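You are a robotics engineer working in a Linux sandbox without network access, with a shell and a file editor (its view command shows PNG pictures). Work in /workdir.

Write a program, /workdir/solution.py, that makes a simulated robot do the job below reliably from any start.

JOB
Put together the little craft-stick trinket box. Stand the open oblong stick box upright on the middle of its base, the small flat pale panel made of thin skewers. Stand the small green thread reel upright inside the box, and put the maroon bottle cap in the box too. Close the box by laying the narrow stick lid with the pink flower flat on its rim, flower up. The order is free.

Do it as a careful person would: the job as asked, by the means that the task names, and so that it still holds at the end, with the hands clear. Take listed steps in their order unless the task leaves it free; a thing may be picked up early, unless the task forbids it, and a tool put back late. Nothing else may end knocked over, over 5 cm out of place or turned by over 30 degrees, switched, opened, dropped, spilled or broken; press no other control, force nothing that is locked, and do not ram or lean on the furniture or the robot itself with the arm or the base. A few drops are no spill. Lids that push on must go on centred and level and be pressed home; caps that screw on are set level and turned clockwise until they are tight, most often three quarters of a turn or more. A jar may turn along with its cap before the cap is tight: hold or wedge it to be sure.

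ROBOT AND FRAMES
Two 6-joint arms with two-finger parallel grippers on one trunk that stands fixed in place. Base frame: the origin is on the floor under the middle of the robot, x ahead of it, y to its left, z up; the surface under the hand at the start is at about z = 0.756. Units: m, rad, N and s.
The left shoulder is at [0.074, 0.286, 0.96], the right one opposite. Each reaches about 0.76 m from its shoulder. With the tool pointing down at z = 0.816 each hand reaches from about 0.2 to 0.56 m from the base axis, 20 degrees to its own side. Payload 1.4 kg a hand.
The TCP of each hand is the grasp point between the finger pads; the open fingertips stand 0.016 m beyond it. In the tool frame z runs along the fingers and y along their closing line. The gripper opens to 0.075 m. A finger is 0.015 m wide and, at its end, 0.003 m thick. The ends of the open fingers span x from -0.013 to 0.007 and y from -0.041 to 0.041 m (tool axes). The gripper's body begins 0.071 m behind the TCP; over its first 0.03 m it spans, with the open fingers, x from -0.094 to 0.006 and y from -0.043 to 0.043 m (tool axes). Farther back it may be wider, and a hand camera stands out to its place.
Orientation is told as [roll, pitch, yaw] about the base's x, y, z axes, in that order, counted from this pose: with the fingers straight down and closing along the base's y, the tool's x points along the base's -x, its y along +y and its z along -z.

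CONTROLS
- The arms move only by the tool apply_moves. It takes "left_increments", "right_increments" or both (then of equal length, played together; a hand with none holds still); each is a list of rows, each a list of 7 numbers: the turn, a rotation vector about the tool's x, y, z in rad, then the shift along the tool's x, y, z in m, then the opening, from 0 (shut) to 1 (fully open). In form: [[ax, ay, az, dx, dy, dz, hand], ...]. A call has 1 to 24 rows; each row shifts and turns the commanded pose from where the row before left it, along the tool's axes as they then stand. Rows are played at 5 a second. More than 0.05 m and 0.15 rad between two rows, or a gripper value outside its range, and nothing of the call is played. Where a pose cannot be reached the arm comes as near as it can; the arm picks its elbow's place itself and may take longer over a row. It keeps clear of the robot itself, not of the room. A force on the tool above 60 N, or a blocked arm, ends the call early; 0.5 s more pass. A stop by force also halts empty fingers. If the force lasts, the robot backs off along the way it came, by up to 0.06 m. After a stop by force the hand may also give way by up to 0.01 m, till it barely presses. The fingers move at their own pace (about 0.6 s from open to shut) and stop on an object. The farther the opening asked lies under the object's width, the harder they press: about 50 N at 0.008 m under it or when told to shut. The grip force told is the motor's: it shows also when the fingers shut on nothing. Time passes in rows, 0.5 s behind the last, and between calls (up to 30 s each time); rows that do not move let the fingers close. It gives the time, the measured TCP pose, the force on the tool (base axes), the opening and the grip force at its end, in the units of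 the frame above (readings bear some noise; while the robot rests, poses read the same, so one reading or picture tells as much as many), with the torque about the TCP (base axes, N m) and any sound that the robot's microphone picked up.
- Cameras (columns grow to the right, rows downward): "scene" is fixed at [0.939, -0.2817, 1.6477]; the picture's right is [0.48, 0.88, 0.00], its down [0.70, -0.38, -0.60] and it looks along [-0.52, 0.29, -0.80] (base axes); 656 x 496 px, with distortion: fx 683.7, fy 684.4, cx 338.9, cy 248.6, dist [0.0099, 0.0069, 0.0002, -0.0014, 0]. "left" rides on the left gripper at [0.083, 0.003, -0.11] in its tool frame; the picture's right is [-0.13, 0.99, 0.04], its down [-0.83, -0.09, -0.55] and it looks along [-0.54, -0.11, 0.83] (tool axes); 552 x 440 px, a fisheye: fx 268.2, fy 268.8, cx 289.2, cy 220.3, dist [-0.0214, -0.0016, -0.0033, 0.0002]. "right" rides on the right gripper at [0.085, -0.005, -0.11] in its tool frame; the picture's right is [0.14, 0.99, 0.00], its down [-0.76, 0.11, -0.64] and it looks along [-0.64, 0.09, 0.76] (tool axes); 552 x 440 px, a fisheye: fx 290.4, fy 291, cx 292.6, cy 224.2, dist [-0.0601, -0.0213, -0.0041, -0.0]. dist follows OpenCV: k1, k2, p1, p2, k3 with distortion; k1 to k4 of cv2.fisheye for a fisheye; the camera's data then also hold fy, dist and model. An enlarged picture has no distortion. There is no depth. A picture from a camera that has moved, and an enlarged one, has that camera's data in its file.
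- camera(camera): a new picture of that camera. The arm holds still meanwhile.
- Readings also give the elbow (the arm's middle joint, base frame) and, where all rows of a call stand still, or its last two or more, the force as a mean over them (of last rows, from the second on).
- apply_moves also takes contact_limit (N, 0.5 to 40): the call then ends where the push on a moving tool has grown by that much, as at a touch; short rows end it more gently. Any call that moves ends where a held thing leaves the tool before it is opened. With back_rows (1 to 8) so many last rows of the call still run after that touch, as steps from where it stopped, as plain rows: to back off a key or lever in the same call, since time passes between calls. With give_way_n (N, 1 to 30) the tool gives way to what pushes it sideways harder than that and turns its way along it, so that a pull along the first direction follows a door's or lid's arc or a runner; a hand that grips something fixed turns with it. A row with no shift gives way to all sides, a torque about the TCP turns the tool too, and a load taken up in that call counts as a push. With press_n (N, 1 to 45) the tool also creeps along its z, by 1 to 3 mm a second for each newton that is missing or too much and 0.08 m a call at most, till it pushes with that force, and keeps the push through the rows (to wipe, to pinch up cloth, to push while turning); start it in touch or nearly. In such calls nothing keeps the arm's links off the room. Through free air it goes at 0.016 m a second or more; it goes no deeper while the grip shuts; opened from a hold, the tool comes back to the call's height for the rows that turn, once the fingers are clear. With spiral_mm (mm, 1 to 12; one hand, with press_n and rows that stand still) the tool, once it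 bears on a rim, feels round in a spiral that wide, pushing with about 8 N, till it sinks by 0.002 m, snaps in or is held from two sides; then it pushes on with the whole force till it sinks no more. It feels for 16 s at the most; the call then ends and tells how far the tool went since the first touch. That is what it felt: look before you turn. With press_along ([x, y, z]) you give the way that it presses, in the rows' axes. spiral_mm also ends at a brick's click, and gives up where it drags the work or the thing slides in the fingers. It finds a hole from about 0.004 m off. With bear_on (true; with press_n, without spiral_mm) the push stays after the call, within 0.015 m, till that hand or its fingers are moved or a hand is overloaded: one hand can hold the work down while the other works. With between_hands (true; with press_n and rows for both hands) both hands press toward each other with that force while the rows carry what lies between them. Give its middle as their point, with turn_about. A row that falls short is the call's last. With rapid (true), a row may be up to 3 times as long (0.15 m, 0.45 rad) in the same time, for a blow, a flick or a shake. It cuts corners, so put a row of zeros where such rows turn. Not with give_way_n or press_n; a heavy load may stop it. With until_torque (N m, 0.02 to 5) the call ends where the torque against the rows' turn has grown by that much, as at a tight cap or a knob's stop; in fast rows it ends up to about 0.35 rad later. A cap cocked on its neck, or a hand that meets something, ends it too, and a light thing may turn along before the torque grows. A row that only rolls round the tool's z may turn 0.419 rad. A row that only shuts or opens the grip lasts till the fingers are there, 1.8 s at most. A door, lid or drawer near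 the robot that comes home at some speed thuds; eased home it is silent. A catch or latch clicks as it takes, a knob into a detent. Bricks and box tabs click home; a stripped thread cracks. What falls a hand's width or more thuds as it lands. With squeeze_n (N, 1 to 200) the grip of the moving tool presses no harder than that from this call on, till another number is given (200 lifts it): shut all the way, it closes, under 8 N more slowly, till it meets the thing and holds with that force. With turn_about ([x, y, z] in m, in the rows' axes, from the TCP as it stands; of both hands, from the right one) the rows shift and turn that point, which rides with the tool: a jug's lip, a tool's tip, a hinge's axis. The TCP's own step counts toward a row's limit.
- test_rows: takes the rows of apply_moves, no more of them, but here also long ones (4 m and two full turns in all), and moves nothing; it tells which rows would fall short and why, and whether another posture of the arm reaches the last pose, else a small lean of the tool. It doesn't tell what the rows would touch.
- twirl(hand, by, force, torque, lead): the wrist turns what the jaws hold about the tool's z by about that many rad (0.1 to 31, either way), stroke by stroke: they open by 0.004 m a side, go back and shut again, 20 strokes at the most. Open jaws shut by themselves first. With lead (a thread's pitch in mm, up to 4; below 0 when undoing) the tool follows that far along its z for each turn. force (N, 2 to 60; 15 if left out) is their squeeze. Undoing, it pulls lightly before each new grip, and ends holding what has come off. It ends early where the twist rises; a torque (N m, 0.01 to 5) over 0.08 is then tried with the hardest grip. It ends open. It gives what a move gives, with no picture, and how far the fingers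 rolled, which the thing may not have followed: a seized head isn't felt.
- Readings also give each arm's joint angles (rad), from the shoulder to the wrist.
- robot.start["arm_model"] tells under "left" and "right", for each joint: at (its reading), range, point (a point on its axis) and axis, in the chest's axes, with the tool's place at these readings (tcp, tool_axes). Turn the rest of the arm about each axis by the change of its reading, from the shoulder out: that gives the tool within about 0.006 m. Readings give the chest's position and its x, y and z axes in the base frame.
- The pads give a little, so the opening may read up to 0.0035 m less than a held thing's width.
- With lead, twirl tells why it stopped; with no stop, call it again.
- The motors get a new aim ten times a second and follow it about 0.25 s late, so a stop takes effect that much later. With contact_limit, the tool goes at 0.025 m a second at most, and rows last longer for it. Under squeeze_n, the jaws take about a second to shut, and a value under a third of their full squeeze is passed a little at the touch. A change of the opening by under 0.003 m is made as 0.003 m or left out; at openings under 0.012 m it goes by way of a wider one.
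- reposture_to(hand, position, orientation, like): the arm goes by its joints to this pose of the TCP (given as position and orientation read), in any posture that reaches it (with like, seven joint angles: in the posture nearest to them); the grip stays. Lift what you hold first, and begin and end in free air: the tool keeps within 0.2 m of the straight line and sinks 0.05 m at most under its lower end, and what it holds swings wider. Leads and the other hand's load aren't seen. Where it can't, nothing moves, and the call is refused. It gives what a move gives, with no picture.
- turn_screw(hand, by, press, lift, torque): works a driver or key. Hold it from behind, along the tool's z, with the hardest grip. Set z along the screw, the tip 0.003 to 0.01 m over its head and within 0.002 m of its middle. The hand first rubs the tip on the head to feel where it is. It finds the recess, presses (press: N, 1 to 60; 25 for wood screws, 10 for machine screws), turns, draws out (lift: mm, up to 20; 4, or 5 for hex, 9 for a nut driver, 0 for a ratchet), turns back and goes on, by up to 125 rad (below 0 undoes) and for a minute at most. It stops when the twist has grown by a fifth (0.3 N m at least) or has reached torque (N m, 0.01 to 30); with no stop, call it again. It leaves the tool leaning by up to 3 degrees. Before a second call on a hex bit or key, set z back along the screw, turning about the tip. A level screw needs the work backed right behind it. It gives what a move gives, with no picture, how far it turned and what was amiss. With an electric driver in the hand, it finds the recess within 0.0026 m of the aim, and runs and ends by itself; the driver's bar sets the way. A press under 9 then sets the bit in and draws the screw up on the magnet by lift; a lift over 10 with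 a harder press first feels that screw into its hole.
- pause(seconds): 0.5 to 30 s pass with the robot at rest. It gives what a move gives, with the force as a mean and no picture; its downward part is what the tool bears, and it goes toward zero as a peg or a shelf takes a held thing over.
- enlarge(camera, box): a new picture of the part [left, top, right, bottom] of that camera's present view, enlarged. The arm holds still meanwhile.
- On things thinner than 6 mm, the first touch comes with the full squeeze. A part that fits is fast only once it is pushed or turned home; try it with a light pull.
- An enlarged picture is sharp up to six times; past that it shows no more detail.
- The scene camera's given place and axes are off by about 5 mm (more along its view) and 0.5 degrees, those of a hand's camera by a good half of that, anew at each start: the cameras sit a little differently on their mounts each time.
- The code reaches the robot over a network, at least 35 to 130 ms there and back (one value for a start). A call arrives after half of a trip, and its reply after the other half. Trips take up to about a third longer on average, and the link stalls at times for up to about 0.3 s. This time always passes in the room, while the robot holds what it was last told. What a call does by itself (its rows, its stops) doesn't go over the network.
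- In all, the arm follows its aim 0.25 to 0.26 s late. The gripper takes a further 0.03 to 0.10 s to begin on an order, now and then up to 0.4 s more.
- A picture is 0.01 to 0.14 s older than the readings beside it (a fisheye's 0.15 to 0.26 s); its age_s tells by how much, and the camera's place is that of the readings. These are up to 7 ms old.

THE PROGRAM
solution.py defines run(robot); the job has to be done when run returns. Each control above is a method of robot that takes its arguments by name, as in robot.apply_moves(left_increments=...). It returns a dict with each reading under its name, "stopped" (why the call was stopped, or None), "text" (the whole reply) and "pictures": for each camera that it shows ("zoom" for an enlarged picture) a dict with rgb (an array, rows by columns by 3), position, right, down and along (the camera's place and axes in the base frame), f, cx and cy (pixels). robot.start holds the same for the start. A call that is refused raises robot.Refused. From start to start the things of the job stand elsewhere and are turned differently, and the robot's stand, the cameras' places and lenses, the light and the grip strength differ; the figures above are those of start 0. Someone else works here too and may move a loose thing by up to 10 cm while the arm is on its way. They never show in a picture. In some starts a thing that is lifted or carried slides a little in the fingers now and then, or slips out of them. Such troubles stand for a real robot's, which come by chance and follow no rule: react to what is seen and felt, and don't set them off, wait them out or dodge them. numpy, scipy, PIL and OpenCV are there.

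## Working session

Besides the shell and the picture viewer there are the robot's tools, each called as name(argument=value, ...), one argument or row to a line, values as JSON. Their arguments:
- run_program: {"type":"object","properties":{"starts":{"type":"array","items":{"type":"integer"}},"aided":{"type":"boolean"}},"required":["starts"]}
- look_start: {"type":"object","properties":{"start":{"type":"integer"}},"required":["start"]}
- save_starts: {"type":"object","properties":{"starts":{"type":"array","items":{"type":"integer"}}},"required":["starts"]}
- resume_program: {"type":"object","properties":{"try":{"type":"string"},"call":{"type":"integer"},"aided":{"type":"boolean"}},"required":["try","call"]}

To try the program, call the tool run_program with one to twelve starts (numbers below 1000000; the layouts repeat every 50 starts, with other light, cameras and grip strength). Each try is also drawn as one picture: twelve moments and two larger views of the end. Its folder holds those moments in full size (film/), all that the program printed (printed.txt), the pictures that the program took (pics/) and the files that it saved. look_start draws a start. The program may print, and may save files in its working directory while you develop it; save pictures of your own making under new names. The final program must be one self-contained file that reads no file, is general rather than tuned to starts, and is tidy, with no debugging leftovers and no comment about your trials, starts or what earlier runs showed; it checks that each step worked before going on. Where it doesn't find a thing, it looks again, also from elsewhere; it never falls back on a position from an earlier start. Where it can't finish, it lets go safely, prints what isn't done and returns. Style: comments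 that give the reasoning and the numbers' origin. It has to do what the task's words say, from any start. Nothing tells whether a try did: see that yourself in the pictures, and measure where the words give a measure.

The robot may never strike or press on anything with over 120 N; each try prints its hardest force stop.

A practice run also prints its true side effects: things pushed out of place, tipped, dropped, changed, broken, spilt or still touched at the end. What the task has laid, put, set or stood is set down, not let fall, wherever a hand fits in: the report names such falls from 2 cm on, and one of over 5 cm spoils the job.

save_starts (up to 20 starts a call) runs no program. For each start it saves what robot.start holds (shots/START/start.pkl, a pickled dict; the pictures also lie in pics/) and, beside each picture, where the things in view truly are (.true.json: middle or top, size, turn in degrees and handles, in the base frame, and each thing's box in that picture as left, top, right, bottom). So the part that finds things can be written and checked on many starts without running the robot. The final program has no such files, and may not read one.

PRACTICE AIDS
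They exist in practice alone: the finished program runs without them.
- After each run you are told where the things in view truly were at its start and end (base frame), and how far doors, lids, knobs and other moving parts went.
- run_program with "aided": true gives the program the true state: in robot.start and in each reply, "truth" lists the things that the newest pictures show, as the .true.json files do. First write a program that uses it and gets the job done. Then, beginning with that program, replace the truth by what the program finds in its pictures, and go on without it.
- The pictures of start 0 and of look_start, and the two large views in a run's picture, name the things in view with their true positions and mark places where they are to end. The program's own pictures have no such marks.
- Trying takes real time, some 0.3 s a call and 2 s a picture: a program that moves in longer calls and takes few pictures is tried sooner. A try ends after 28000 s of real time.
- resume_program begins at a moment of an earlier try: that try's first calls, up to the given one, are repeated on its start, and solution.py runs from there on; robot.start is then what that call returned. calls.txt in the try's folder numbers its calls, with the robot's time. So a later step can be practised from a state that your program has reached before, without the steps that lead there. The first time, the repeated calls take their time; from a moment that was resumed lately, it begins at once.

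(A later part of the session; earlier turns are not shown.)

```bash
cd /workdir; cat src/e_plan.py
```

```text
# ---------------------------------------------------------------- ways to hold and to put each thing

TURNS = np.arange(0, 360, 15) * DEG
LEANS = np.array([0, 10, 20, 30, 35, 40, 45]) * DEG
# Firm enough for things of 3 to 30 g, and far from denting them (N).
SQUEEZE = {BOX: 25, LID: 18, REEL: 15, FALLEN_REEL: 15, CAP: 12}
# How much the fingers open to let go; in the box there is little room for it.
RELEASE = {BOX: 9 * MM, LID: 12 * MM, REEL: 4 * MM, FALLEN_REEL: 16 * MM, CAP: 7 * MM}


class Grip:
    """The hand's pose in the thing's frame, the gap to come with, the width held, and a cost."""

    def __init__(self, kind, point, yaw, lean, gap, width, cost):
        self.kind, self.hand = kind, hand_pose(np.array(point) * MM, yaw, lean)
        self.tip, self.gap, self.width = point[2] * MM, gap * MM, width * MM
        # The camera looks down at 57 degrees less the lean, and under 20 it hardly tells distance.
        self.cost = cost + (lean / (36 * DEG)) ** 8


def box_grips():
    """By one wall, with the fingertips clear of what is inside, or across the whole box."""
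    grips = []
    for a, b in sides(list((np.array(BOX_OUTSIDE) + BOX_INSIDE) / 2)):
        yaw, long = np.arctan2(*(b - a)[::-1]), np.linalg.norm(b - a) > 70
        for share in (0.3, 0.5, 0.7) if long else (0.5,):
            grips += [Grip("wall", (*(a + share * (b - a)), 33), yaw + back, lean, 24, 8.7, 0.5 + abs(share - 0.5))
                      for back in (0, np.pi) for lean in LEANS]
    return grips + [Grip("across", (x, 0, 28), back, lean, 75, 65.2 + 0.115 * x, abs(x) / 50)
                    for x in (-25, 0) for back in (0, np.pi) for lean in LEANS]


def lid_grips():
    """By the flower, like a knob, or by the plate's long edges. The flower slopes across the
    lid, so it holds only while the fingers close within 40 degrees of the lid's length. At the
    edges the fingertips are on the table, as near to the heavy end as they can be without
    touching the flower, which begins at x = 12 and is 28 high."""
    grips = []
    for lean in LEANS:
        grips += [Grip("flower", (*FLOWER, 8), (side + off) * DEG, lean, 56, 36, 1.5 * (off / 40) ** 2)
                  for side in (90, 270) for off in (0, -20, 20, -40, 40)]
        for yaw, spill in ((0, 7 + 28 * np.tan(max(42 * DEG - lean, 0))), (np.pi, 5 + 28 * np.tan(lean))):
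            for x in sorted({min(10 - spill, -4), -30}):
                grips.append(Grip("edges", (x, 0, 0), yaw, lean, 58, 40.3 + 0.11 * x, 0.5 - x / 40 + 2 * lean))
    return grips


def fallen_reel_grips():
    """Round its middle, so that a change of lean tips it up, or by the top of its flanges."""
    leans = np.arange(-30, 41, 10) * DEG
    return ([Grip("round", (0, 0, 12), back, lean, gap, 30, cost)
             for back in (0, np.pi) for lean in leans for gap, cost in ((48, 0), (35, 3))]
            + [Grip("flanges", (0, 0, 23), side * DEG, lean, gap, 19.5, cost)
               for side in (90, 270) for lean in leans for gap, cost in ((34, 0), (26, 1))])


GRIPS = {
    BOX: box_grips(),
    LID: lid_grips(),
    FALLEN_REEL: fallen_reel_grips(),
    # The box is too narrow for whole fingers, so the reel is held by its top 7 mm (with a narrow
    # gap to take it from the box), and the cap by its wall unless it lies upside down.
    REEL: [Grip("round", (0, 0, 13), 0, lean, gap, 31.5, cost) for lean in LEANS for gap, cost in ((48, 0), (38, 2))],
    CAP: [Grip("wall", (0, side * 16.5, 3), 0, lean, 16, 3.3, 0) for lean in LEANS for side in (-1, 1)]
    + [Grip("round", (0, 0, 6), 0, lean, 50, 34, 2) for lean in LEANS],
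}


def crowding(hands, gap, give=0.0):
    """Cost of hand poses (in the box's frame) by the room left between the fingers and the
    walls. With `give`, fingers may nudge the light box aside by that much."""
    points = carried(hands, finger_points(gap, range(0, 48, 2)))
    room = -(points @ BOX_WELL[:, :3].T + BOX_WELL[:, 3]).max(-1)
    room = np.where(points[..., 2] < BOX_TOP * MM, room, 1).min(-1)
    return ramp(room, 4 * MM, 0) ** 2 + 2 * (1 - room / (1.2 * MM)).clip(0) + NEVER * (room < -give)


class Goal:
    """Where a thing is to go: a choice of poses, with costs, in the frame of what it is put on."""

    def __init__(self, base, poses, costs=0.0, inside=False):
        self.base, self.poses, self.costs, self.inside = base, np.array(poses), np.zeros(len(poses)) + costs, inside

    def costs_with(self, hand, gap, give=0.0):
        """Cost of each pose with the hand at this pose in the thing's frame."""
        return self.costs + (crowding(self.poses @ hand, gap, give) if self.inside else 0)


def in_box(x, most):
    """On the floor, or some mm over it where the fingers could not open any lower."""
    choices = [(yaw, up) for yaw in range(0, 360, 10) for up in range(0, most + 1, 3)]
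    return Goal(BOX, [flat(x * MM, 0, (BOX_FLOOR + up) * MM, yaw * DEG) for yaw, up in choices],
                [up / 6 + (up / 9) ** 2 for _, up in choices], inside=True)


def lengthwise(base, height, offs, costs, reversed_cost):
    return Goal(base, [flat(0, 0, height * MM, (end + off) * DEG) for end in (0, 180) for off in offs],
                np.r_[costs, np.add(costs, reversed_cost)])


# The box is 77 long inside: the cap (35) goes in the narrow end and the reel (32) in the wide one,
# where the fingers fit beside it. The box's feet only just fit on the panel and the lid only rests
# on the short rim sticks, so both go lengthwise; a few degrees off are allowed where reach is short.
GOALS = {
    CAP: in_box(-19.5, 30),
    REEL: in_box(19.5, 15),
    BOX: lengthwise(PANEL, PANEL_TOP, (0, -4, 4, -7, 7), (0, 0.8, 0.8, 2.5, 2.5), 0),
    LID: lengthwise(BOX, BOX_SEAT, (0, -4, 4), (0, 1.5, 1.5), 0.5),
}
LEVEL = 4 * DEG  # what tilts more than this does not lie flat


def skew(thing, base):
    return abs(wrap(yaw_of(thing) - yaw_of(base), np.pi))


def stands_on(box, panel, ease=1.0):
    """The box's feet are all on the panel while it is within 1 cm of the middle and 14 degrees of lengthwise."""
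    return apart(box, panel) < ease * 8 * MM and skew(box, panel) < ease * 11 * DEG and tilt_of(box) < LEVEL


def closes(lid, box, ease=1.0):
    """The lid overlaps each short rim stick by 11 mm, so within 7 to 9 mm of the middle it lies safely."""
    return apart(lid, box) < ease * 7 * MM and skew(lid, box) < ease * 10 * DEG and tilt_of(lid) < 1.5 * LEVEL


def over(thing, place, point):
    """Whether a point lies over the thing's footprint."""
    faces = thing.solids[0]
    return bool((faces[:, :3] @ np.r_[apply(inv(place), point)[:2], MM] + faces[:, 3] < 0).all())


# ---------------------------------------------------------------- the table

class Ground:
    """How high things stand on the table, from one scene picture. What is not paper is taken as
    an obstacle: narrow ones are low, like the peg; wide ones reach as high as the picture allows."""

    CELL, CORNER, SHAPE = 4 * MM, np.array([0.25, -0.7]), (160, 350)

    def __init__(self, picture, places, first_places):
        self.places, self.first_places, self.cache = dict(places), first_places, {}
        grid = np.dstack([np.indices(self.SHAPE).transpose(1, 2, 0) * self.CELL + self.CORNER,
                          np.full(self.SHAPE, TABLE_LEVEL)])

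        def covered(height):
            pixels = picture.project(apply(inv(picture.pose), grid + UP * height))
            return ~picture.shows(pixels, 0) | (sample(picture.maps["paper"], pixels) < 0.5)

        foot = covered(0)
        for thing, place in places.items():
            for faces in thing.solids:
                foot &= ~hidden(apply(inv(place), picture.pose[:3, 3]), apply(inv(place), grid), faces, 8 * MM)
        narrow, wide = (cv2.morphologyEx(foot.astype(np.uint8), cv2.MORPH_OPEN, disc) > 0
                        for disc in (np.ones((2, 2)), self.disc(14 * MM)))
        # What shows before a good stretch of paper has begun is the floor, not something on the table.
        wide &= np.cumsum(~foot, axis=0) * self.CELL > 0.15
        self.clutter = np.where(narrow, 15 * MM, 0).astype(np.float32)
        for height in np.arange(20, 110, 10) * MM:
            self.clutter[wide] = height
            wide &= covered(height)

    def update(self, thing, place):
        self.places[thing], self.cache = place, {}

    def disc(self, radius):
        size = 2 * round(radius / self.CELL) + 1
        return cv2.getStructuringElement(cv2.MORPH_ELLIPSE, (size, size))

    def height_at(self, points, margin, without):
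        """The highest obstacle within `margin` of each point."""
        if (margin, without) not in self.cache:
            heights = self.clutter.copy()
            for thing, place in self.places.items():
                for part in thing.body if thing not in without else ():
                    corners = apply(place, part)
                    cells = ((corners[:, :2] - self.CORNER) / self.CELL).round().astype(np.int32)
                    patch = cv2.fillConvexPoly(np.zeros_like(heights), cv2.convexHull(cells[:, ::-1].copy()), 1.0)
                    heights = np.maximum(heights, patch * np.float32(corners[:, 2].max() - TABLE_LEVEL))
            self.cache[margin, without] = cv2.dilate(heights, self.disc(margin))
        cells = ((points[..., :2] - self.CORNER) / self.CELL).round().astype(int).clip(0, np.array(self.SHAPE) - 1)
        return self.cache[margin, without][cells[..., 0], cells[..., 1]]

    def overlap(self, hands, points, margin, without):
        """How far the hand (`points`, tool axes) would have to rise to pass over all obstacles."""
        spots = carried(hands, points)
        heights = self.height_at(spots, margin, without)
        return np.where(heights > 0, heights + TABLE_LEVEL - spots[..., 2], -1).max(-1)

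    def free_spots(self, thing):
        """Places with room for the thing, with a cost for tight ones. Pale floor looks like
        paper, so they keep between and behind the places where the things first lay."""
        known = np.vstack([apply(place, other.corners)[:, :2]
                           for other, place in {**self.places, **self.first_places}.items()])
        edges = ConvexHull(np.vstack([known, known + (0.1, 0)])).equations
        points = np.mgrid[0.3:0.7:0.02, -0.4:0.4:0.02].reshape(2, -1).T
        points = points[(points @ edges[:, :2].T + edges[:, 2]).max(1) < -15 * MM]
        spots = np.array([flat(*point, TABLE_LEVEL, yaw) for point in points for yaw in TURNS]).reshape(-1, 4, 4)
        cover = carried(spots, thing.footprint)
        beyond = (cover[..., :2] @ edges[:, :2].T + edges[:, 2]).max((1, 2))
        cost = 4 * ramp(beyond, 0, 25 * MM) ** 2 + NEVER * (beyond > 25 * MM)
        for margin, price in ((12, NEVER), (20, 3), (28, 1), (44, 0.3)):
            cost += price * (self.height_at(cover, margin * MM, (thing,)).max(1) > 0)
        return spots[cost < NEVER], cost[cost < NEVER]

    def stances(self, arm, hands, gap, without):
        """Cost of working at these hand poses, by the arm's stretch and the room round the hand."""
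        # Palm and camera keep off the table, and the fingers close along a level line.
        lowest = (hands[..., 2, :3] @ hand_points(gap)[-9:].T).min(-1) + hands[..., 2, 3] - TABLE_LEVEL
        cost = arm.strain(hands) + 8 * ramp(lowest, 32 * MM, 12 * MM) ** 2
        cost += NEVER * ((lowest < 12 * MM) | (np.abs(hands[..., 2, 1]) > 0.5))
        able = cost < NEVER
        for margin, price in ((4, 10), (12, 2), (24, 0.5)):
            overlap = self.overlap(hands[able], hand_points(gap), margin * MM, without)
            cost[able] += price * ramp(overlap, -6 * MM, 6 * MM)
        return cost


# ---------------------------------------------------------------- choosing the next move

Move = namedtuple("Move", "cost thing arm grip place goal")


class Planner:
    """Chooses arm, grip and place by their costs. A thing that no one grip can take to its
    goal is first set down where another grip or the other hand can."""

    HANDLING = 2.5  # the cost of one more pick and put

    def __init__(self, arms, ground, places, failures):
        self.arms, self.ground, self.places, self.failures = arms, ground, places, failures

    def handling(self, thing):
        """Costs as [arm, grip] of a pick and put. A move that has failed is soon varied, and a
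        kind of grip that has failed is given up after two tries."""
        return np.array([[self.HANDLING + grip.cost + 0.4 * self.failures[arm, grip] ** 2
                          + 6 * self.failures[thing, grip.kind] ** 2 for grip in GRIPS[thing]] for arm in self.arms])

    def holding(self, thing, places, without=()):
        """Costs as [place, arm, grip] of holding the thing at the places."""
        return np.stack([np.stack([self.ground.stances(arm, places @ grip.hand, grip.gap, (thing, *without))
                                   for grip in GRIPS[thing]], -1) for arm in self.arms], 1)

    def putting(self, thing, places, goal):
        """Costs as [place, arm, grip] of the thing's best pose on a base that stands at the places."""
        cost = np.full((len(places), len(self.arms), len(GRIPS[thing])), NEVER)
        for k, grip in enumerate(GRIPS[thing]):
            gap = grip.width + RELEASE[thing]
            own = goal.costs_with(grip.hand, gap)
            best = [p for p in np.argsort(own)[:20] if own[p] < NEVER]
            for a, arm in enumerate(self.arms if best else ()):
                hands = places[:, None] @ (goal.poses[best] @ grip.hand)
                cost[:, a, k] = (self.ground.stances(arm, hands, gap, (thing, goal.base)) + own[best]).min(1)
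        return cost

    def taking(self, thing):
        """The ways the thing may count as turned where it is, and the costs of taking it there."""
        place, box = self.places[thing], self.places[BOX]
        places = np.array([place] if thing.spin else [place @ flat(0, 0, 0, yaw) for yaw in TURNS])
        on_box = thing is not BOX and over(BOX, box, place[:3, 3])
        cost = self.holding(thing, places, (BOX,) * on_box) + self.handling(thing)
        for k, grip in enumerate(GRIPS[thing] if on_box else ()):
            cost[:, :, k] += crowding(inv(box) @ places @ grip.hand, grip.gap, 8 * MM)[:, None]
        return places, cost

    def finishing(self, thing):
        return self.putting(thing, self.places[GOALS[thing].base][None], GOALS[thing])[0]

    def stopovers(self, thing, start):
        """Free spots with their [spot, arm, grip] costs of getting there and of leaving again."""
        spots, tight = self.ground.free_spots(thing)
        stance = leave = self.holding(thing, spots)
        if not thing.spin:
            same = (np.abs(spots[:, None, :2, 3] - spots[:, :2, 3]) < MM).all(-1)
            leave = np.array([stance[row].min(0) for row in same]).reshape(stance.shape)
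        return spots, start + stance + tight[:, None, None], leave + self.handling(thing)

    def choose(self, thing, places, source, options):
        total, costs, goal = min(options, key=lambda option: option[0])
        a, k = np.unravel_index(costs.argmin(), costs.shape)
        return Move(total, thing, self.arms[a], GRIPS[thing][k], places[source[:, a, k].argmin()], goal)

    def move(self, thing, aside=False):
        """The best move toward the thing's goal or, with `aside`, out of the way."""
        places, source = self.taking(thing)
        start, end = source.min(0), self.finishing(thing)
        options = [((start + end).min() + NEVER * aside, start + end, GOALS[thing])]
        if options[0][0] > 2 * self.HANDLING + start.min():
            spots, there, leave = self.stopovers(thing, start)
            totals = there.min((1, 2), initial=NEVER) + (leave + end).min((1, 2), initial=NEVER)
            options += [(totals[s], there[s], Goal(None, spots[s:s + 1])) for s in np.argsort(totals)[:1]]
        return self.choose(thing, places, source, options)

    def move_to_stand_up(self):
        """A fallen reel is set down on the edge of one flange, tipped so far (over 32 degrees)
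        that it comes to stand. Where there is no room for that grip it is first laid down elsewhere."""
        places, source = self.taking(FALLEN_REEL)
        spots, tight = self.ground.free_spots(FALLEN_REEL)
        tight = 2 * tight + 3 * np.linalg.norm(spots[:, :2, 3] - places[0, :2, 3], axis=1)
        few, options = np.argsort(tight)[:1000], [(NEVER, source[0], None)]
        for angle, extra in ((0, 2 * self.HANDLING), (-60, 0), (60, 0), (-50, 1.5), (50, 1.5)):
            tipped = pose(R=turn((0, angle * DEG, 0))) @ pose(-UP * 16 * MM)
            ends = spots[few] @ raised(tipped, -apply(tipped, FALLEN_REEL.corners)[:, 2].min())
            there = source[0] + self.holding(FALLEN_REEL, ends) + tight[few, None, None] + extra
            options += [(cost.min(), cost, Goal(None, [end])) for cost, end in zip(there, ends)]
        return self.choose(FALLEN_REEL, places, source, options)

    def move_to_fill(self, things):
        """The next move toward having these things in the box. Fingers fit in it only at a few
        angles, so the box is first taken to wherever filling it and going on is easiest."""
        starts = {thing: self.taking(thing)[1].min(0) for thing in things}

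        def via(start, end):
            direct = (start + end).min((-1, -2))
            return np.minimum(direct, start.min((-1, -2)) + 2 * self.HANDLING + end.min((-1, -2)))

        def filling(boxes):
            return sum(via(starts[thing], self.putting(thing, boxes, GOALS[thing])) for thing in things)

        places, source = self.taking(BOX)
        end, panel = self.finishing(BOX), self.places[PANEL]
        stay = filling(places)[0] + (0 if stands_on(places[0], panel) else via(source[0], end))
        options = [(NEVER, source[0], None)]
        if stay > (len(things) + 1) * self.HANDLING and all(start.min() < NEVER for start in starts.values()):
            spots, there, leave = self.stopovers(BOX, source[0])
            few = np.argsort(there.min((1, 2), initial=NEVER) + via(leave, end))[:600]
            totals = there[few].min((1, 2), initial=NEVER) + via(leave[few], end) + filling(spots[few])
            options += [(total, there[s], Goal(None, spots[s:s + 1])) for total, s in zip(totals, few)]
            if not any(apart(self.places[thing], panel) < PANEL.radius for thing in things):
                for seat, extra in zip(GOALS[BOX].poses, GOALS[BOX].costs):
                    there = source[0] + self.putting(BOX, panel[None], Goal(PANEL, [seat], extra))[0]
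                    options.append((there.min() + filling((panel @ seat)[None])[0], there, Goal(PANEL, [seat])))
        best = self.choose(BOX, places, source, options)
        note("fill plan: stay", round(stay, 1), "move", round(best.cost, 1))
        return best if best.cost < min(stay - 1, NEVER) else self.move(things[0])
```

```bash
cd /workdir; sed -n 1,330p src/f_job.py
```

```text
# ---------------------------------------------------------------- recognising a thing

# Shares of an outline that lie on edges: the right pose gives 0.65 or more, a wrong one under 0.45.
# A plain circle fits more easily: 0.75 or more where it is right, up to 0.55 on other things.
LEAST_FIT, SURE_FIT = {BOX: 0.5, PANEL: 0.5, LID: 0.5, REEL: 0.62, FALLEN_REEL: 0.6, CAP: 0.58}, 0.8
HALF_TURN = flat(0, 0, 0, np.pi)

# A pose to try, the covariance of its error, by how much its fit must be better to count, and
# whether it takes the thing to lie level.
Trial = namedtuple("Trial", "place doubt handicap level", defaults=[False])


def doubt_of(thing, sideways, upward, tilt, yaw):
    doubt = spread(sideways, sideways, upward, 0, 0, yaw if thing.spin else 1e-4)
    doubt[3:5, 3:5] = tilt
    return doubt


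def lying(thing, guesses, upward, tilt, may_slant=True, handicap=0.0):
    """Trials for a thing near these guesses: it lies level (as well as the covariance `tilt`
    knows that) or aslant on something, which is far less likely unless the guess is aslant."""
    guesses = [guess @ end for guess in guesses for end in [pose()] + [HALF_TURN] * (thing is BOX)]
    level = doubt_of(thing, 12 * MM, upward, tilt, 6 * DEG)
    aslant = doubt_of(thing, 12 * MM, max(upward, 5 * MM), spread(8 * DEG, 8 * DEG), 6 * DEG)
    return ([Trial(levelled(guess), level, handicap, True) for guess in guesses]
            + [Trial(guess, aslant, handicap + (0.15 if tilt_of(guess) < LEVEL else 0.02))
               for guess in guesses if may_slant])


def recognise(camera, view, thing, trials, blockers, on_paper):
    """The trial that fits an enlarged picture best, with the pose and covariance found, or None."""
    found, level_trial, pictures, outline = None, None, [], thing.outline if on_paper else thing.marks
    best = LEAST_FIT[thing] - 0.13 * (thing is CAP and not on_paper)  # deep in the box's shadow

    def attempt(guess, doubt, handicap, level):
        nonlocal best, found
        picture = next((shot for spot, shot in pictures if np.linalg.norm(spot - guess[:3, 3]) < 10 * MM), None)
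        if picture is None:
            picture = camera.close_up(apply(view @ guess, thing.corners), 18 * MM)
            pictures.append((guess[:3, 3], picture))
        place, after, share = (fit_thoroughly if level else fit)(picture, outline, view, guess, doubt, blockers)
        note("  fit", thing.name, handicap, round(share, 2), step_to(guess, place) / np.repeat([MM, DEG], 3), picture=picture, items=[(outline, view @ place)], blockers=blockers, trial=(thing.name, view, guess, doubt, place))
        if share - handicap > best and abs(place[2, 3] - guess[2, 3]) < 3.5 * np.sqrt(doubt[2, 2]) + MM:
            best, found = share - handicap, Trial(place, after, handicap, level)

    for trial in trials:
        attempt(*trial)
        level_trial = trial if trial.level else level_trial
        if best > SURE_FIT - trial.handicap:
            break
    if found and level_trial and tilt_of(found.place) > DEG and not found.level:
        # A slanted trial may have won only because its freedom led it to the right edges.
        middle = pose(outline.far.mean(0))
        attempt(levelled(found.place @ middle) @ inv(middle), *level_trial[1:])
    return found


def is_low(place):
    """Whether a thing is on the table rather than on the box."""
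    return place[2, 3] < TABLE_LEVEL + 28 * MM


def settled(thing, place):
    """Whether a thing (at this pose in the box's frame) is in the box as it should be. The cap
    has to leave the reel its room."""
    if thing is REEL:
        return tilt_of(place) < 2 * LEVEL and place[2, 3] < (BOX_FLOOR + 6) * MM
    return place[0, 3] < -14 * MM and place[2, 3] < (BOX_FLOOR + 12) * MM


# ---------------------------------------------------------------- the job

class Job:
    """Works in rounds: look at the table, choose one move, make it. So each move is checked by
    the next look, and whatever went wrong in it is simply what the next round starts from.
    `places` are as the scene camera sees them; each arm has its own small `bias` from that."""

    def __init__(self, robot):
        self.arms = [Arm(robot, "left"), Arm(robot, "right")]
        self.scene = Camera(robot, "scene")
        self.places, self.surveyed, self.first_seen, self.last_seen = {}, {}, {}, {}
        self.contents, self.put_in = {}, set()  # poses in the box's frame, and what should be there
        self.failures, self.seatings, self.misses = Counter(), Counter(), Counter()
        self.lid_carried, self.ground = False, None

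    # -- the view from the scene camera

    def park(self, arm):
        """Lifts the hand straight up until it is over everything, and swings it away."""
        goal = arm.parking(self.scene.lens.pose[:3, 3])
        if np.linalg.norm(arm.read[:3, 3] - goal[:3, 3]) < 0.03:
            return
        low = TABLE_LEVEL + 95 * MM - apply(arm.tool, TIP)[2]
        if low > 0:
            arm.rise(*np.linspace(0, low, int(low / (12 * MM)) + 2)[1:])
        path = arm.route(arm.tool, goal, 35 * MM)
        floor = np.minimum(arm.tool[2, 3] + np.arange(len(path)) * 30 * MM, goal[2, 3])
        arm.glide([arm.within_reach(raised(T, max(0, z - T[2, 3]))) for T, z in zip(path, floor)])

    def make_way_for(self, arm):
        for other in self.arms:
            if other is not arm:
                self.park(other)

    def perches(self):
        """How a lid that has been carried may rest on the box: level on the rim, with an end or
        a side sunk in down to the contents, or leaning on it from the table."""
        rests = ((BOX_SEAT, 0, 0), (34, 0, -17), (37, 0, 13), (38, 22, 0), (38, -22, 0), (24, 0, 33), (24, 0, -33))
        return [raised(levelled(self.last_seen[BOX]), height * MM) @ pose(R=turn((roll * DEG, pitch * DEG, 0)))
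                for height, roll, pitch in rests if self.lid_carried]

    def trials_from_afar(self, picture, thing, rest, extent, blockers):
        """Most things are just where the fixed camera last saw them; else they are searched for."""
        view = inv(picture.pose)
        if thing in self.surveyed and is_low(self.surveyed[thing]) == is_low(rest):
            yield Trial(self.surveyed[thing], doubt_of(thing, MM / 2, MM / 2, spread(1e-4, 1e-4), DEG / 2), -0.1)
        # Any board in the clutter has a panel's edges, but without paper all round it scores under 0.5.
        spots = search(picture, thing, view, rest, extent, blockers, is_low(rest))
        guesses = [place for score, place in spots if score > max(0.4 * spots[0][0], 0.55 * (thing is PANEL))]
        if thing in self.last_seen and thing.spin and is_low(self.last_seen[thing]) == is_low(rest):
            guesses.insert(0, self.last_seen[thing])
        guesses = [guess for guess in guesses if thing.outline.in_view(view @ guess, blockers).mean() > 0.2]
        yield from lying(thing, guesses, 10 * MM, spread(DEG / 2, DEG / 2), thing in (BOX, LID))

    def survey(self):
        """Finds all things that the scene camera can see; what lies on top is found first, and
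        what it hides is tried a second time."""
        for arm in self.arms:
            self.unload(arm)
            self.park(arm)
        picture, found = self.scene.whole(), {}
        view, eye = inv(picture.pose), picture.pose[:3, 3]
        table = flat(0.49, 0, TABLE_LEVEL), (0.25, 0.52)  # the part that the arms reach
        on_box = [(LID, rest, (0.11, 0.11)) for rest in self.perches()]
        others = [(thing, *table) for thing in (BOX, PANEL, REEL, CAP, LID, BOX, FALLEN_REEL)]
        for thing, rest, extent in on_box[:1] + [(LID, *table)] + on_box[1:] + others:
            if thing in found or thing is FALLEN_REEL and (REEL in found or REEL in self.contents):
                continue
            # From afar a thing's distance is unsure, so what may hide it is drawn 2 % nearer.
            blockers = [(view @ pose(0.02 * (eye - place[:3, 3])) @ place, faces)
                        for other, place in found.items() if other is not PANEL for faces in other.solids]
            trials = self.trials_from_afar(picture, thing, rest, extent, blockers)
            best = recognise(self.scene, view, thing, trials, blockers, is_low(rest))
            if best:
                found[thing] = levelled(best.place) if best.level else best.place
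        # That a hand missed a thing is explained if it has been moved.
        self.misses = Counter({thing: count for thing, count in self.misses.items() if thing in found
                               and thing in self.surveyed and apart(found[thing], self.surveyed[thing]) < 5 * MM})
        self.surveyed, self.places = found, self.stacked(found, eye)
        self.first_seen = {**self.places, **self.first_seen}
        self.last_seen.update(self.places)
        self.ground = Ground(picture, self.places, self.first_seen)
        note("survey", places=self.places)

    @staticmethod
    def stacked(found, eye):
        """Puts each thing where its ray from the camera meets the level of what it lies on."""
        def on(level, thing):
            sunk = (thing.corners @ found[thing][2, :3]).min()
            ray = found[thing][:3, 3] - eye
            return pose(eye + ray * (level - sunk - eye[2]) / ray[2], found[thing][:3, :3])

        places = {}
        for thing in [thing for thing in (PANEL, BOX, LID, REEL, FALLEN_REEL, CAP) if thing in found]:
            options = [on(TABLE_LEVEL, thing)]
            for base, top in ((PANEL, PANEL_TOP), (BOX, BOX_SEAT)):
                if base in places:
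                    place = on(places[base][2, 3] + top * MM + (thing.corners @ found[thing][2, :3]).min(), thing)
                    options += [place] if over(base, places[base], place[:3, 3]) else []
            places[thing] = options[-1]
        return places

    # -- the view from a hand

    def sight(self, arm, thing, guess, reach=0.0, walls=(), handicap=0.0):
        """Where a thing near the guess is for this arm, or None. With `reach` it is searched for
        that far round. `walls` are the solids about a thing in the box, whose floor tells its height."""
        view, tilt, on_paper = arm.view @ inv(arm.tool), arm.tilt_doubt(), is_low(pose(-arm.bias) @ guess) and not walls
        blockers = arm.blockers() + [(view @ place, faces) for place, faces in walls]
        # Between two looks from near by, only the gears' play of 3 or 4 mm changes where it seems
        # to be, unless the first look was a poor one.
        trials = [Trial(guess, doubt_of(thing, play * MM, play * MM / 2, tilt, 2 * DEG), handicap, tilt_of(guess) < DEG)
                  for play, handicap in ((3, 0), (8, 0.12))]
        if reach:
            picture = arm.camera.whole()
            spots = search(picture, thing, view, guess, (reach, reach), blockers, on_paper)
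            spots.sort(key=lambda spot: 0.2 * apart(spot[1], guess) / reach - spot[0])
            note("  search", thing.name, [(round(float(s), 2), ((g - guess)[:2, 3] / MM).round().tolist()) for s, g in spots], picture=picture)
            upward = (2 if walls else 4 if arm.bias_known else 10) * MM
            trials = lying(thing, [place for _, place in spots] + [guess], upward, tilt, handicap=handicap)
        best = recognise(arm.camera, view, thing, trials, blockers, on_paper)
        if not best:
            return None
        place = best.place
        if best.level:
            in_hand = inv(arm.tool) @ place
            if thing not in (CAP, FALLEN_REEL) and not walls and arm.prospect(thing, place, arm.tool)[0] > 0.5:
                arm.learn_tilt(turn_of(place[:3, :3] @ turn(-UP * yaw_of(place)))[:2], best.doubt[3:5, 3:5])
            place = levelled(arm.tool @ in_hand)
        # Of the poses that look alike, the one nearest to the guess keeps the chosen grip valid.
        turned = wrap(yaw_of(guess) - yaw_of(place))
        note("look", thing.name, np.array(arm.prospect(thing, place, arm.tool)) / (0.01, MM), truth=(arm, thing, place))
        return place @ flat(0, 0, 0, thing.spin * round(turned / thing.spin) if thing.spin else turned)

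    def find(self, arm, thing):
        """A first look at a thing. It searches 12 cm round, since things get moved. Returns the
        pose (or None) and whether the thing is farther off than the errors of arm and camera explain."""
        guess = pose(arm.bias) @ self.places[thing]
        seen = self.sight(arm, thing, guess, 0.12)
        usual = ((24 if arm.bias_known else 34) + 15 * min(self.misses[thing], 1)) * MM
        moved = seen is None or apart(seen, guess) > usual or abs(wrap(yaw_of(seen) - yaw_of(guess))) > 12 * DEG
        self.misses[thing] = self.misses[thing] + 1 if moved else 0
        if seen is None:
            return None, moved
        shift = seen[:3, 3] - guess[:3, 3]
        arm.bias = arm.bias + (np.r_[shift[:2].clip(-4 * MM, 4 * MM), shift[2]] if moved else shift)
        arm.bias_known |= not moved
        # Most of the bias is the scene camera's, so it is the best guess for the other arm too.
        for other in self.arms:
            other.bias = other.bias if other.bias_known else arm.bias
        note("  bias", arm.side, arm.bias / MM, "shift", shift / MM, moved)
        return seen, moved

    def follow(self, arm, thing, seen):
        """A fresh look at a thing that the hand is near; where too little of it shows, the last one holds."""
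        fresh = self.sight(arm, thing, seen)
        if fresh is None and arm.prospect(thing, seen, arm.tool)[0] > 0.5:
            fresh = self.sight(arm, thing, seen, 20 * MM)
            if fresh is None:
                raise Trouble(f"the {thing.name} is no longer there")
        return seen if fresh is None else fresh

    def check_hold(self, arm, needed=True, walls=(), first=False):
        """Makes sure that the thing is still in the fingers, and finds how it sits there. Mostly
        that is as the first look showed, and is then kept, since edges behind it would draw it
        off bit by bit. But it may have slid along the pads or swung about the line between them."""
        thing = arm.load
        self.last_seen[thing] = pose(-arm.bias) @ levelled(arm.tool @ arm.held)
        if not arm.holds():
            raise Trouble(f"the {thing.name} slipped out")
        slides = [pose((x * MM, 0, z * MM)) for x, z in ((0, 8), (-8, 4), (8, 4), (0, 16))]
        swings = [pose(TIP / 2, turn((0, angle * DEG, 0))) @ pose(-TIP / 2) for angle in (-12, 12, -25, 25)]
        loose = spread(4 * MM, 1.5 * MM, 4 * MM, 2 * DEG, 5 * DEG, 2 * DEG)
        trials = [Trial(arm.held, spread(*(1.5 if first else 0.3) * np.repeat([MM, DEG], 3)), -0.12)]
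        trials += [Trial(arm.held, loose, -0.04 if first else 0.1)]
        trials += [Trial(change @ arm.held, loose, 0.1) for change in slides + swings if needed]
        blockers = arm.blockers(with_load=False) + [(arm.view @ inv(arm.tool) @ place, faces) for place, faces in walls]
        over_box = apart(self.last_seen[thing], self.last_seen[BOX]) < 2 * BOX.radius and not is_low(self.last_seen[thing])
        best = recognise(arm.camera, arm.view, thing, trials, blockers, not (thing is LID and over_box))
        if not best and needed:
            raise Trouble(f"the {thing.name} has shifted in the fingers")
        if best and (first or best.handicap > 0):
            arm.held = best.place
        note("hold", thing.name, round(arm.gap / MM, 1), best and best.handicap, truth=(arm, thing, arm.tool @ arm.held))

    def look_down_on(self, place, turned_from=()):
        """Brings a hand's camera as steeply over the place as reach allows, if it can with a
        heading other than those given, and returns its arm."""
        hands = np.array([hand_pose(place[:3, 3] + turn(UP * yaw) @ (beyond, 0, up), yaw, lean) for yaw in TURNS
                          for lean in LEANS for beyond in (0, 0.03, 0.06, 0.09) for up in (0.085, 0.12, 0.16)])
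        rim = apply(levelled(place), np.array(ring((0, 0), 50, BOX_TOP, 12)) * MM)
        stale = [sum(3 * (abs(wrap(heading(hand) - yaw)) < 50 * DEG) for yaw in turned_from) for hand in hands]
        options = []
        for arm in self.arms:
            rays, lens = (hands @ inv(arm.view))[:, :3, 3] - place[:3, 3], arm.camera.lens
            framed = lens.shows(lens.project(carried(arm.view @ np.linalg.inv(hands), rim)), 20).mean(-1)
            cost = self.ground.stances(arm, hands, FULL_GAP, ()) + stale + 15 * (1 - framed)
            cost += 6 * np.hypot(*rays.T[:2]) / rays[:, 2] + 10 * rays[:, 2]
            options.append((cost.min(), arm, hands[cost.argmin()]))
        cost, arm, hand = min(options, key=lambda option: option[0])
        if cost >= NEVER:
            return None
        self.make_way_for(arm)
        arm.opening = 1.0
        self.travel(arm, pose(arm.bias) @ hand, ())
        arm.calibrate()
        return arm

    def walls(self, box):
        """The solids of a box at this pose and of what is in it."""
        things = [(box @ place, faces) for thing, place in self.contents.items() for faces in thing.solids]
        return things + [(box, faces) for faces in BOX_WALLS]

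    def inspect(self):
        """Looks into the box, from up to three sides, for what was put there or is not on the table."""
        before, self.contents, headings = self.contents, {}, []
        outside = [thing for thing, place in self.places.items() if not over(BOX, self.places[BOX], place[:3, 3])]
        wanted = [thing for thing in (REEL, CAP) if thing in self.put_in or not set(forms(thing)) & set(outside)]
        while wanted and len(headings) < 3:
            arm = self.look_down_on(self.places[BOX], headings)
            if not arm:
                break
            headings.append(heading(arm.tool))
            box, moved = self.find(arm, BOX)
            if moved:
                self.contents = before
                raise Trouble("the box is not where it was")
            for thing, form in [(thing, form) for thing in wanted for form in forms(thing)]:
                seen = self.sight(arm, form, box @ pose(UP * BOX_FLOOR * MM), 0.03, self.walls(box)) if thing in wanted else None
                if seen is not None and over(BOX, box, seen[:3, 3]):
                    self.contents[form] = inv(box) @ seen
                    wanted.remove(thing)
                    note("inside", form.name, self.contents[form][:3, 3] / MM, round(tilt_of(self.contents[form]) / DEG), inbox=thing)
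        # A cap that was seen in the box before, and is not on the table, is hidden by the reel.
        if wanted == [CAP] and self.contents and CAP in before and CAP not in outside:
            self.contents[CAP] = before[CAP]
        self.places.update({thing: self.places[BOX] @ place for thing, place in self.contents.items()})
        self.put_in = set(self.contents)

    def require(self, thing):
        """What the scene camera does not show is searched for with the hands' cameras: first
        where it last was, then over the part of the table that the arms reach. The same goes
        for what it shows in a place where the hands keep missing it, even from right above."""
        for form in forms(thing):
            arm = self.misses[form] > 1 and self.look_down_on(self.places[form])
            if arm and self.find(arm, form)[1]:
                del self.places[form], self.surveyed[form]
        if set(forms(thing)) & set(self.places):
            return
        points = [self.last_seen[thing][:2, 3]] if thing in self.last_seen else []
        points += [(x, y) for y in (0, 0.2, -0.2, 0.38, -0.38) for x in (0.53, 0.38)]
        for rest in self.perches() * (thing is LID) + [flat(x, y, TABLE_LEVEL) for x, y in points]:
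            arm = self.look_down_on(flat(*rest[:2, 3], TABLE_LEVEL))
            for form in forms(thing) if arm else ():
                # With no hint of where it is, half of an outline (any square corner) is not enough.
                seen = self.sight(arm, form, pose(arm.bias) @ rest, 0.14, handicap=0.12)
                if seen is not None:
                    self.places[form] = self.last_seen[form] = pose(-arm.bias) @ seen
                    self.ground.update(form, self.places[form])
                    return
```

```bash
cd /workdir; sed -n 331,640p src/f_job.py
```

```text
        raise Stuck(f"the {thing.name} is not to be found")

    # -- moving about

    def headroom(self, arm, hands, without):
        """How far hand and load have to rise from these poses to pass 12 mm over all that is near."""
        points = hand_points(max(arm.gap, arm.opening * FULL_GAP))
        if arm.load:
            points = np.vstack([points, apply(arm.held, arm.load.footprint)])
        return (self.ground.overlap(pose(-arm.bias) @ np.array(hands), points, 16 * MM, without) + 12 * MM).clip(0)

    def travel(self, arm, goal, without, land=True):
        """Takes the hand to the goal, passing over what stands in between; a load stays as low as it can."""
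        path = arm.route(arm.tool, goal, 10 * MM)
        steps = np.arange(len(path))
        lift = (self.headroom(arm, path, without) - 6 * MM * np.abs(steps[:, None] - steps)).max(1)
        path = [arm.within_reach(raised(T, up)) for T, up in zip(path, lift)]
        arm.glide(path[:-1:2 if arm.load else 3] + path[-1:] + [arm.within_reach(goal)] * land)

    def lower(self, arm, aim, end, tight, tolerance):
        """Lowers the hand in short steps until it is `end` over the pose that `aim` gives anew
        for each height, or until it stalls. Below the height `tight` it goes on only while it
        is lined up within the tolerance. Returns the height that is left."""
        goal, height, asked, stalls, touches, entered = None, tight + 1, 0.0, 0, 0, False
        for count in range(50):
            last, goal, before = goal, aim(height), height
            if entered and height < 6 * MM and apart(goal, last) < 8 * MM:
                # So low, things may already touch. Going after what is being dragged along would
                # never end, so the aim stays where it is and the tolerance soon widens.
                goal, touches = pose((*last[:2, 3], goal[2, 3]), goal[:3, :3]), touches + 1
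            miss = step_to(arm.tool @ arm.centre(), goal @ arm.centre())
            height = -miss[2]
            off = max(np.linalg.norm(miss[:2]) / tolerance, np.linalg.norm(miss[3:]) / (3 * DEG))
            off /= 1 + count / 25 + max(touches - 1, 0) / 3
            if apart(arm.within_reach(raised(goal, min(height, tight))), goal) > 2 * tolerance:
                raise Trouble(f"that is too far for the {arm.side} arm")
            if asked > 1.5 * MM:
                stalls = stalls + 1 if before - height < 0.3 * asked else 0
            note("  miss", miss / np.repeat([MM, DEG], 3), "press", round(arm.pressure() / MM, 1), "stalls", stalls, "lead", arm.lead() * 1e3, "margins", np.array(arm.margins(arm.read)) / (MM, DEG))
            if height < end + MM and off < 1.5 or stalls >= 3 and arm.pressure() > 3 * MM or stalls >= 5:
                return height
            if height > tight + 8 * MM:
                to = max(tight + 5 * MM, height - 20 * MM)
            elif off < 1:
                to, entered = max(end - MM, height - (6 if height > 8 * MM and not stalls else 3.5) * MM), True
            else:
                # Going up turns the shoulder back, which spoils the aim: it is done seldom and then amply.
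                to = max(end, height - 0.5 * MM) if entered or height > tight - 2 * MM else tight + 12 * MM
            asked = height - to
            arm.correct(raised(goal, to))
        raise Trouble("the hand does not get lined up")

    def pick(self, move):
        arm, thing, grip = move.arm, move.thing, move.grip
        self.places[thing], arm.opening = move.place, 1.0
        self.travel(arm, raised(pose(arm.bias) @ move.place @ grip.hand, 70 * MM - grip.tip), ())
        arm.calibrate()
        # What is in the box is mostly hidden, so the box is followed in its stead.
        inside = thing in self.contents
        guide, offset = (BOX, inv(self.places[BOX]) @ move.place) if inside else (thing, pose())
        seen, moved = self.find(arm, guide)
        if moved:
            raise Trouble(f"the {guide.name} is not where it was")
        arm.set_gap(grip.gap, squeeze_n=SQUEEZE[thing])

        def aim(height):
            nonlocal seen
            seen = self.follow(arm, guide, seen)
            return seen @ offset @ grip.hand

        # A grip at the table's level goes down until the fingertips touch.
        tight = 5 * MM + guide.height - offset[2, 3] - grip.tip
        if self.lower(arm, aim, 0 if grip.tip else -5 * MM, tight, 2.2 * MM) > 3.5 * MM:
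            raise Misgrip(f"the fingers do not get down beside the {thing.name}")
        held = inv(arm.tool) @ seen @ offset
        arm.set_gap(0)
        note("  gap", arm.gap / MM, "expected", grip.width / MM)
        if abs(arm.gap - grip.width) > min(5 * MM, 0.6 * grip.width):
            arm.set_gap(grip.gap)
            raise Misgrip(f"the fingers did not get the {thing.name}")
        # Closing has drawn the thing to the middle between the fingers.
        held[1, 3] = inv(grip.hand)[1, 3]
        arm.load, arm.grip, arm.held, arm.hold_gap = thing, grip, held, arm.gap
        self.contents.pop(thing, None)
        self.put_in.discard(thing)
        self.lid_carried |= thing is LID
        arm.rise(*np.array((3, 9, 18, 27, 36, 45) if inside else (3, 9, 18)) * MM)
        self.check_hold(arm, first=True)

    def best_seat(self, arm, goal, base):
        """The goal's pose that is best for the way in which the thing is held."""
        hand, gap = inv(arm.centre()), arm.gap + RELEASE[arm.load]
        cost = self.ground.stances(arm, base @ goal.poses @ hand, gap, (arm.load, goal.base))
        cost += goal.costs_with(hand, gap, 1.5 * MM)
        if cost.min(initial=NEVER) >= NEVER:
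            raise Trouble(f"the {arm.load.name} cannot be put there with this grip")
        note("  seat cost", round(cost.min(), 1), goal.poses[cost.argmin()][:3, 3] / MM, round(yaw_of(goal.poses[cost.argmin()]) / DEG))
        return goal.poses[cost.argmin()]

    def lookout(self, arm, goal, tried):
        """A low place near the goal from where the camera sees the base well past the load."""
        thing, base = arm.load, goal.base
        guess = pose(arm.bias) @ self.places[base]
        hand = guess @ self.best_seat(arm, goal, self.places[base]) @ inv(arm.centre())
        low = raised(hand, guess[2, 3] + 20 * MM - (hand @ arm.held)[2, 3])
        hands = np.array([low] + [pose(point) @ low for r in (0.03, 0.06, 0.09, 0.12) for point in ring((0, 0), r, 0, 12)])
        hands[:, 2, 3] += self.headroom(arm, hands, (thing,)) + 4 * MM
        share, vagueness = np.transpose([arm.prospect(base, guess, T) for T in hands])
        cost = self.ground.stances(arm, pose(-arm.bias) @ hands, arm.gap, (thing,)) + 8 * ramp(share, 0.75, 0) + vagueness / MM
        cost += [10 * apart(T, hand) + 5 * apart(T, arm.tool) + sum(3 * (apart(T, old) < 45 * MM) for old in tried)
                 for T in hands]
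        return hands[cost.argmin()]

    def approach(self, arm, goal):
        """Finds the base with the hand's camera, from a second place if the first shows it badly."""
        base, found, tried = goal.base, None, []
        while len(tried) < 2:
            tried.append(self.lookout(arm, goal, tried))
            self.travel(arm, tried[-1], (arm.load,), land=False)
            self.check_hold(arm)
            seen, _ = self.find(arm, base)
            if seen is not None and tilt_of(seen) < LEVEL:
                found = seen
                self.places[base] = self.last_seen[base] = pose(-arm.bias) @ seen
                self.ground.update(base, self.places[base])
                if arm.prospect(base, seen, arm.tool)[1] < 2 * MM:
                    break
        if found is None:
            raise Trouble(f"the {base.name} is not where it was")
        return found

    def put(self, arm, goal):
        thing, base = arm.load, goal.base
        seen = self.approach(arm, goal) if base else pose(arm.bias)
        seat = self.best_seat(arm, goal, pose(-arm.bias) @ seen)
        clear = 15 * MM + (base.height - seat[2, 3] if base else 5 * MM)

        def entry(height):
            # Into the box it goes 5 mm nearer to the middle, and over to its end once under the rim.
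            return pose((-np.sign(seat[0, 3]) * 5 * MM * ramp(height, 16 * MM, 28 * MM) * goal.inside, 0, 0)) @ seat

        def aim(height):
            nonlocal seen
            if base:
                seen = self.follow(arm, base, seen)
            self.check_hold(arm, False, self.walls(seen) * goal.inside)
            return seen @ entry(height) @ inv(arm.centre())

        self.travel(arm, raised(seen @ entry(clear) @ inv(arm.centre()), clear), (thing,))
        self.check_hold(arm)
        # The bare table's height is felt. Fingertips beside the lid's plate stay over the rim.
        end = -25 * MM if not base else 2.5 * MM if apply(arm.tool, TIP)[2] - (arm.tool @ arm.held)[2, 3] < 4 * MM and thing is LID else 0
        left = self.lower(arm, aim, end, clear - 8 * MM, (1.5 if base else 2.5) * MM)
        note("  at seat", step_to(arm.tool @ arm.centre(), seen @ seat) / np.repeat([MM, DEG], 3), truth=(arm, thing, arm.tool @ arm.held))
        if base and left > 7 * MM:
            arm.rise(clear / 3, 2 * clear / 3, clear)
            raise Trouble(f"something is in the way of the {thing.name}")
        self.seatings[thing] += bool(base)
        if goal.inside:
            self.put_in.add(thing)
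        self.let_go(arm)

    def let_go(self, arm):
        """Fingers that cannot open are between the box's walls and would take the box along, so
        they try a little higher; for the same reason they narrow again once over the reel."""
        thing, wide = arm.load, min(arm.gap + RELEASE[arm.load], FULL_GAP)
        for _ in range(4):
            arm.set_gap(wide)
            note("  opened", arm.gap / MM, "of", wide / MM)
            if arm.gap > wide - 0.5 * MM:
                break
            arm.set_gap(0)
            arm.correct(raised(arm.tool, 3 * MM))
        else:
            arm.set_gap(wide)
        arm.load, start = None, arm.tool
        for up in (4, 9, 15):
            arm.correct(raised(start, up * MM))
        if thing is REEL:
            arm.set_gap(20 * MM)
            if arm.gap > 25 * MM:
                arm.set_gap(wide)
        for up in (24, 34):
            arm.correct(raised(start, up * MM))

    def unload(self, arm):
        """Sets down a load that did not get to its goal: at a free spot near by, else right here."""
        if arm.load:
            arm.set_gap(0)
        if arm.holds():
            spots, tight = self.ground.free_spots(arm.load)
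            here = (pose(-arm.bias) @ arm.tool @ arm.held)[:2, 3]
            with suppress(Trouble):
                self.put(arm, Goal(None, spots, tight + 10 * np.linalg.norm(spots[:, :2, 3] - here, axis=1)))
        if arm.holds():
            down = arm.within_reach(raised(arm.tool, TABLE_LEVEL + arm.bias[2] - (arm.tool @ arm.held)[2, 3]))
            with suppress(Trouble):
                self.lower(arm, lambda height: down, -25 * MM, 10 * MM, 5 * MM)
            self.let_go(arm)
        # Fingers that lost their load have gone on shutting, and may have caught it by a thinner part.
        if arm.opening * FULL_GAP < max(arm.gap - MM, MM):
            arm.set_gap(arm.gap + 8 * MM)

    # -- what to do next

    def covered(self):
        return LID in self.places and BOX in self.places and over(BOX, self.places[BOX], self.places[LID][:3, 3])

    def ease(self, thing):
        """The limits widen by up to 30 % for a thing that has been seated again, and for a closed
        box, so that a reading near them does not undo good work over and over."""
        return 1 + 0.3 * ramp(self.seatings[thing] + 2 * (thing is BOX and self.covered()), 1, 3)

    def box_seated(self):
        return BOX in self.places and PANEL in self.places and stands_on(self.places[BOX], self.places[PANEL], self.ease(BOX))

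    def box_closed(self):
        return self.covered() and closes(self.places[LID], self.places[BOX], self.ease(LID))

    def unsettled(self):
        """What has still to be put in the box, in order. Beside a reel that stands well, the cap
        may lie as it likes, as long as it stays under the lid."""
        good = {thing for thing, place in self.contents.items() if settled(thing, place)}
        if REEL in good and CAP in self.contents and apply(self.contents[CAP], CAP.corners)[:, 2].max() < (BOX_SEAT - 3) * MM:
            return []
        return [thing for thing in (CAP, REEL) if thing not in good]

    def next_move(self):
        """The next move, or None when all is done."""
        self.require(BOX)
        self.require(PANEL)
        if self.lid_carried:
            self.require(LID)
        planner = Planner(self.arms, self.ground, self.places, self.failures)
        if self.covered():
            if not self.box_seated() or self.unsettled():
                return planner.move(LID, aside=True)
            return None if self.box_closed() else planner.move(LID)
        if tilt_of(self.places[BOX]) > LEVEL:
            return planner.move(BOX)
        self.inspect()
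        things = self.unsettled()
        for thing in things:
            self.require(thing)
        if REEL in things and REEL not in self.places:
            return planner.move_to_stand_up()
        if REEL in things and REEL in self.contents:
            return planner.move(REEL, aside=CAP in things)
        if things:
            return planner.move_to_fill(things)
        if not self.box_seated():
            return planner.move(BOX)
        self.require(LID)
        return planner.move(LID)

    def round(self):
        """Returns whether the job is done."""
        self.survey()
        move = self.next_move()
        if move is None:
            return True
        note("MOVE", move.thing.name, "to", move.goal.base.name if move.goal.base else move.goal.poses[0][:2, 3] * 100, move.arm.side, "lean", round((np.pi - tilt_of(move.grip.hand)) / DEG), "gap", move.grip.gap, "cost", round(move.cost, 1), move.grip.hand[:3, 3] / MM)
        if move.cost >= NEVER:
            raise Stuck(f"no hand can take the {move.thing.name} where it belongs")
        self.make_way_for(move.arm)
        try:
            self.pick(move)
            self.put(move.arm, move.goal)
        except Trouble as trouble:
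            self.failures[move.arm, move.grip] += 1
            self.failures[move.thing, move.grip.kind] += isinstance(trouble, Misgrip)
            raise
        return False

    def report(self):
        """Prints what is not done."""
        if not self.box_seated():
            print("Not done: the box does not stand on the middle of its base.")
        for thing in self.unsettled():
            print(f"Not done: the {thing.name} is not in its place in the box.")
        if not self.box_closed():
            print("Not done: the lid does not lie flat on the box.")


def run(robot):
    job = Job(robot)
    # A job takes four to seven moves; the other rounds are for mishaps.
    for _ in range(20):
        try:
            if job.round():
                print("The trinket box is put together.")
                return
        except (Trouble, robot.Refused) as trouble:
            print(f"Looking again, since {trouble}.")
        except Stuck as reason:
            print(f"Giving up, since {reason}.")
            break
    try:
        job.survey()  # which first empties the hands and parks them
    except (Trouble, robot.Refused) as trouble:
        print(f"The hands are not parked, since {trouble}.")
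    job.report()
```

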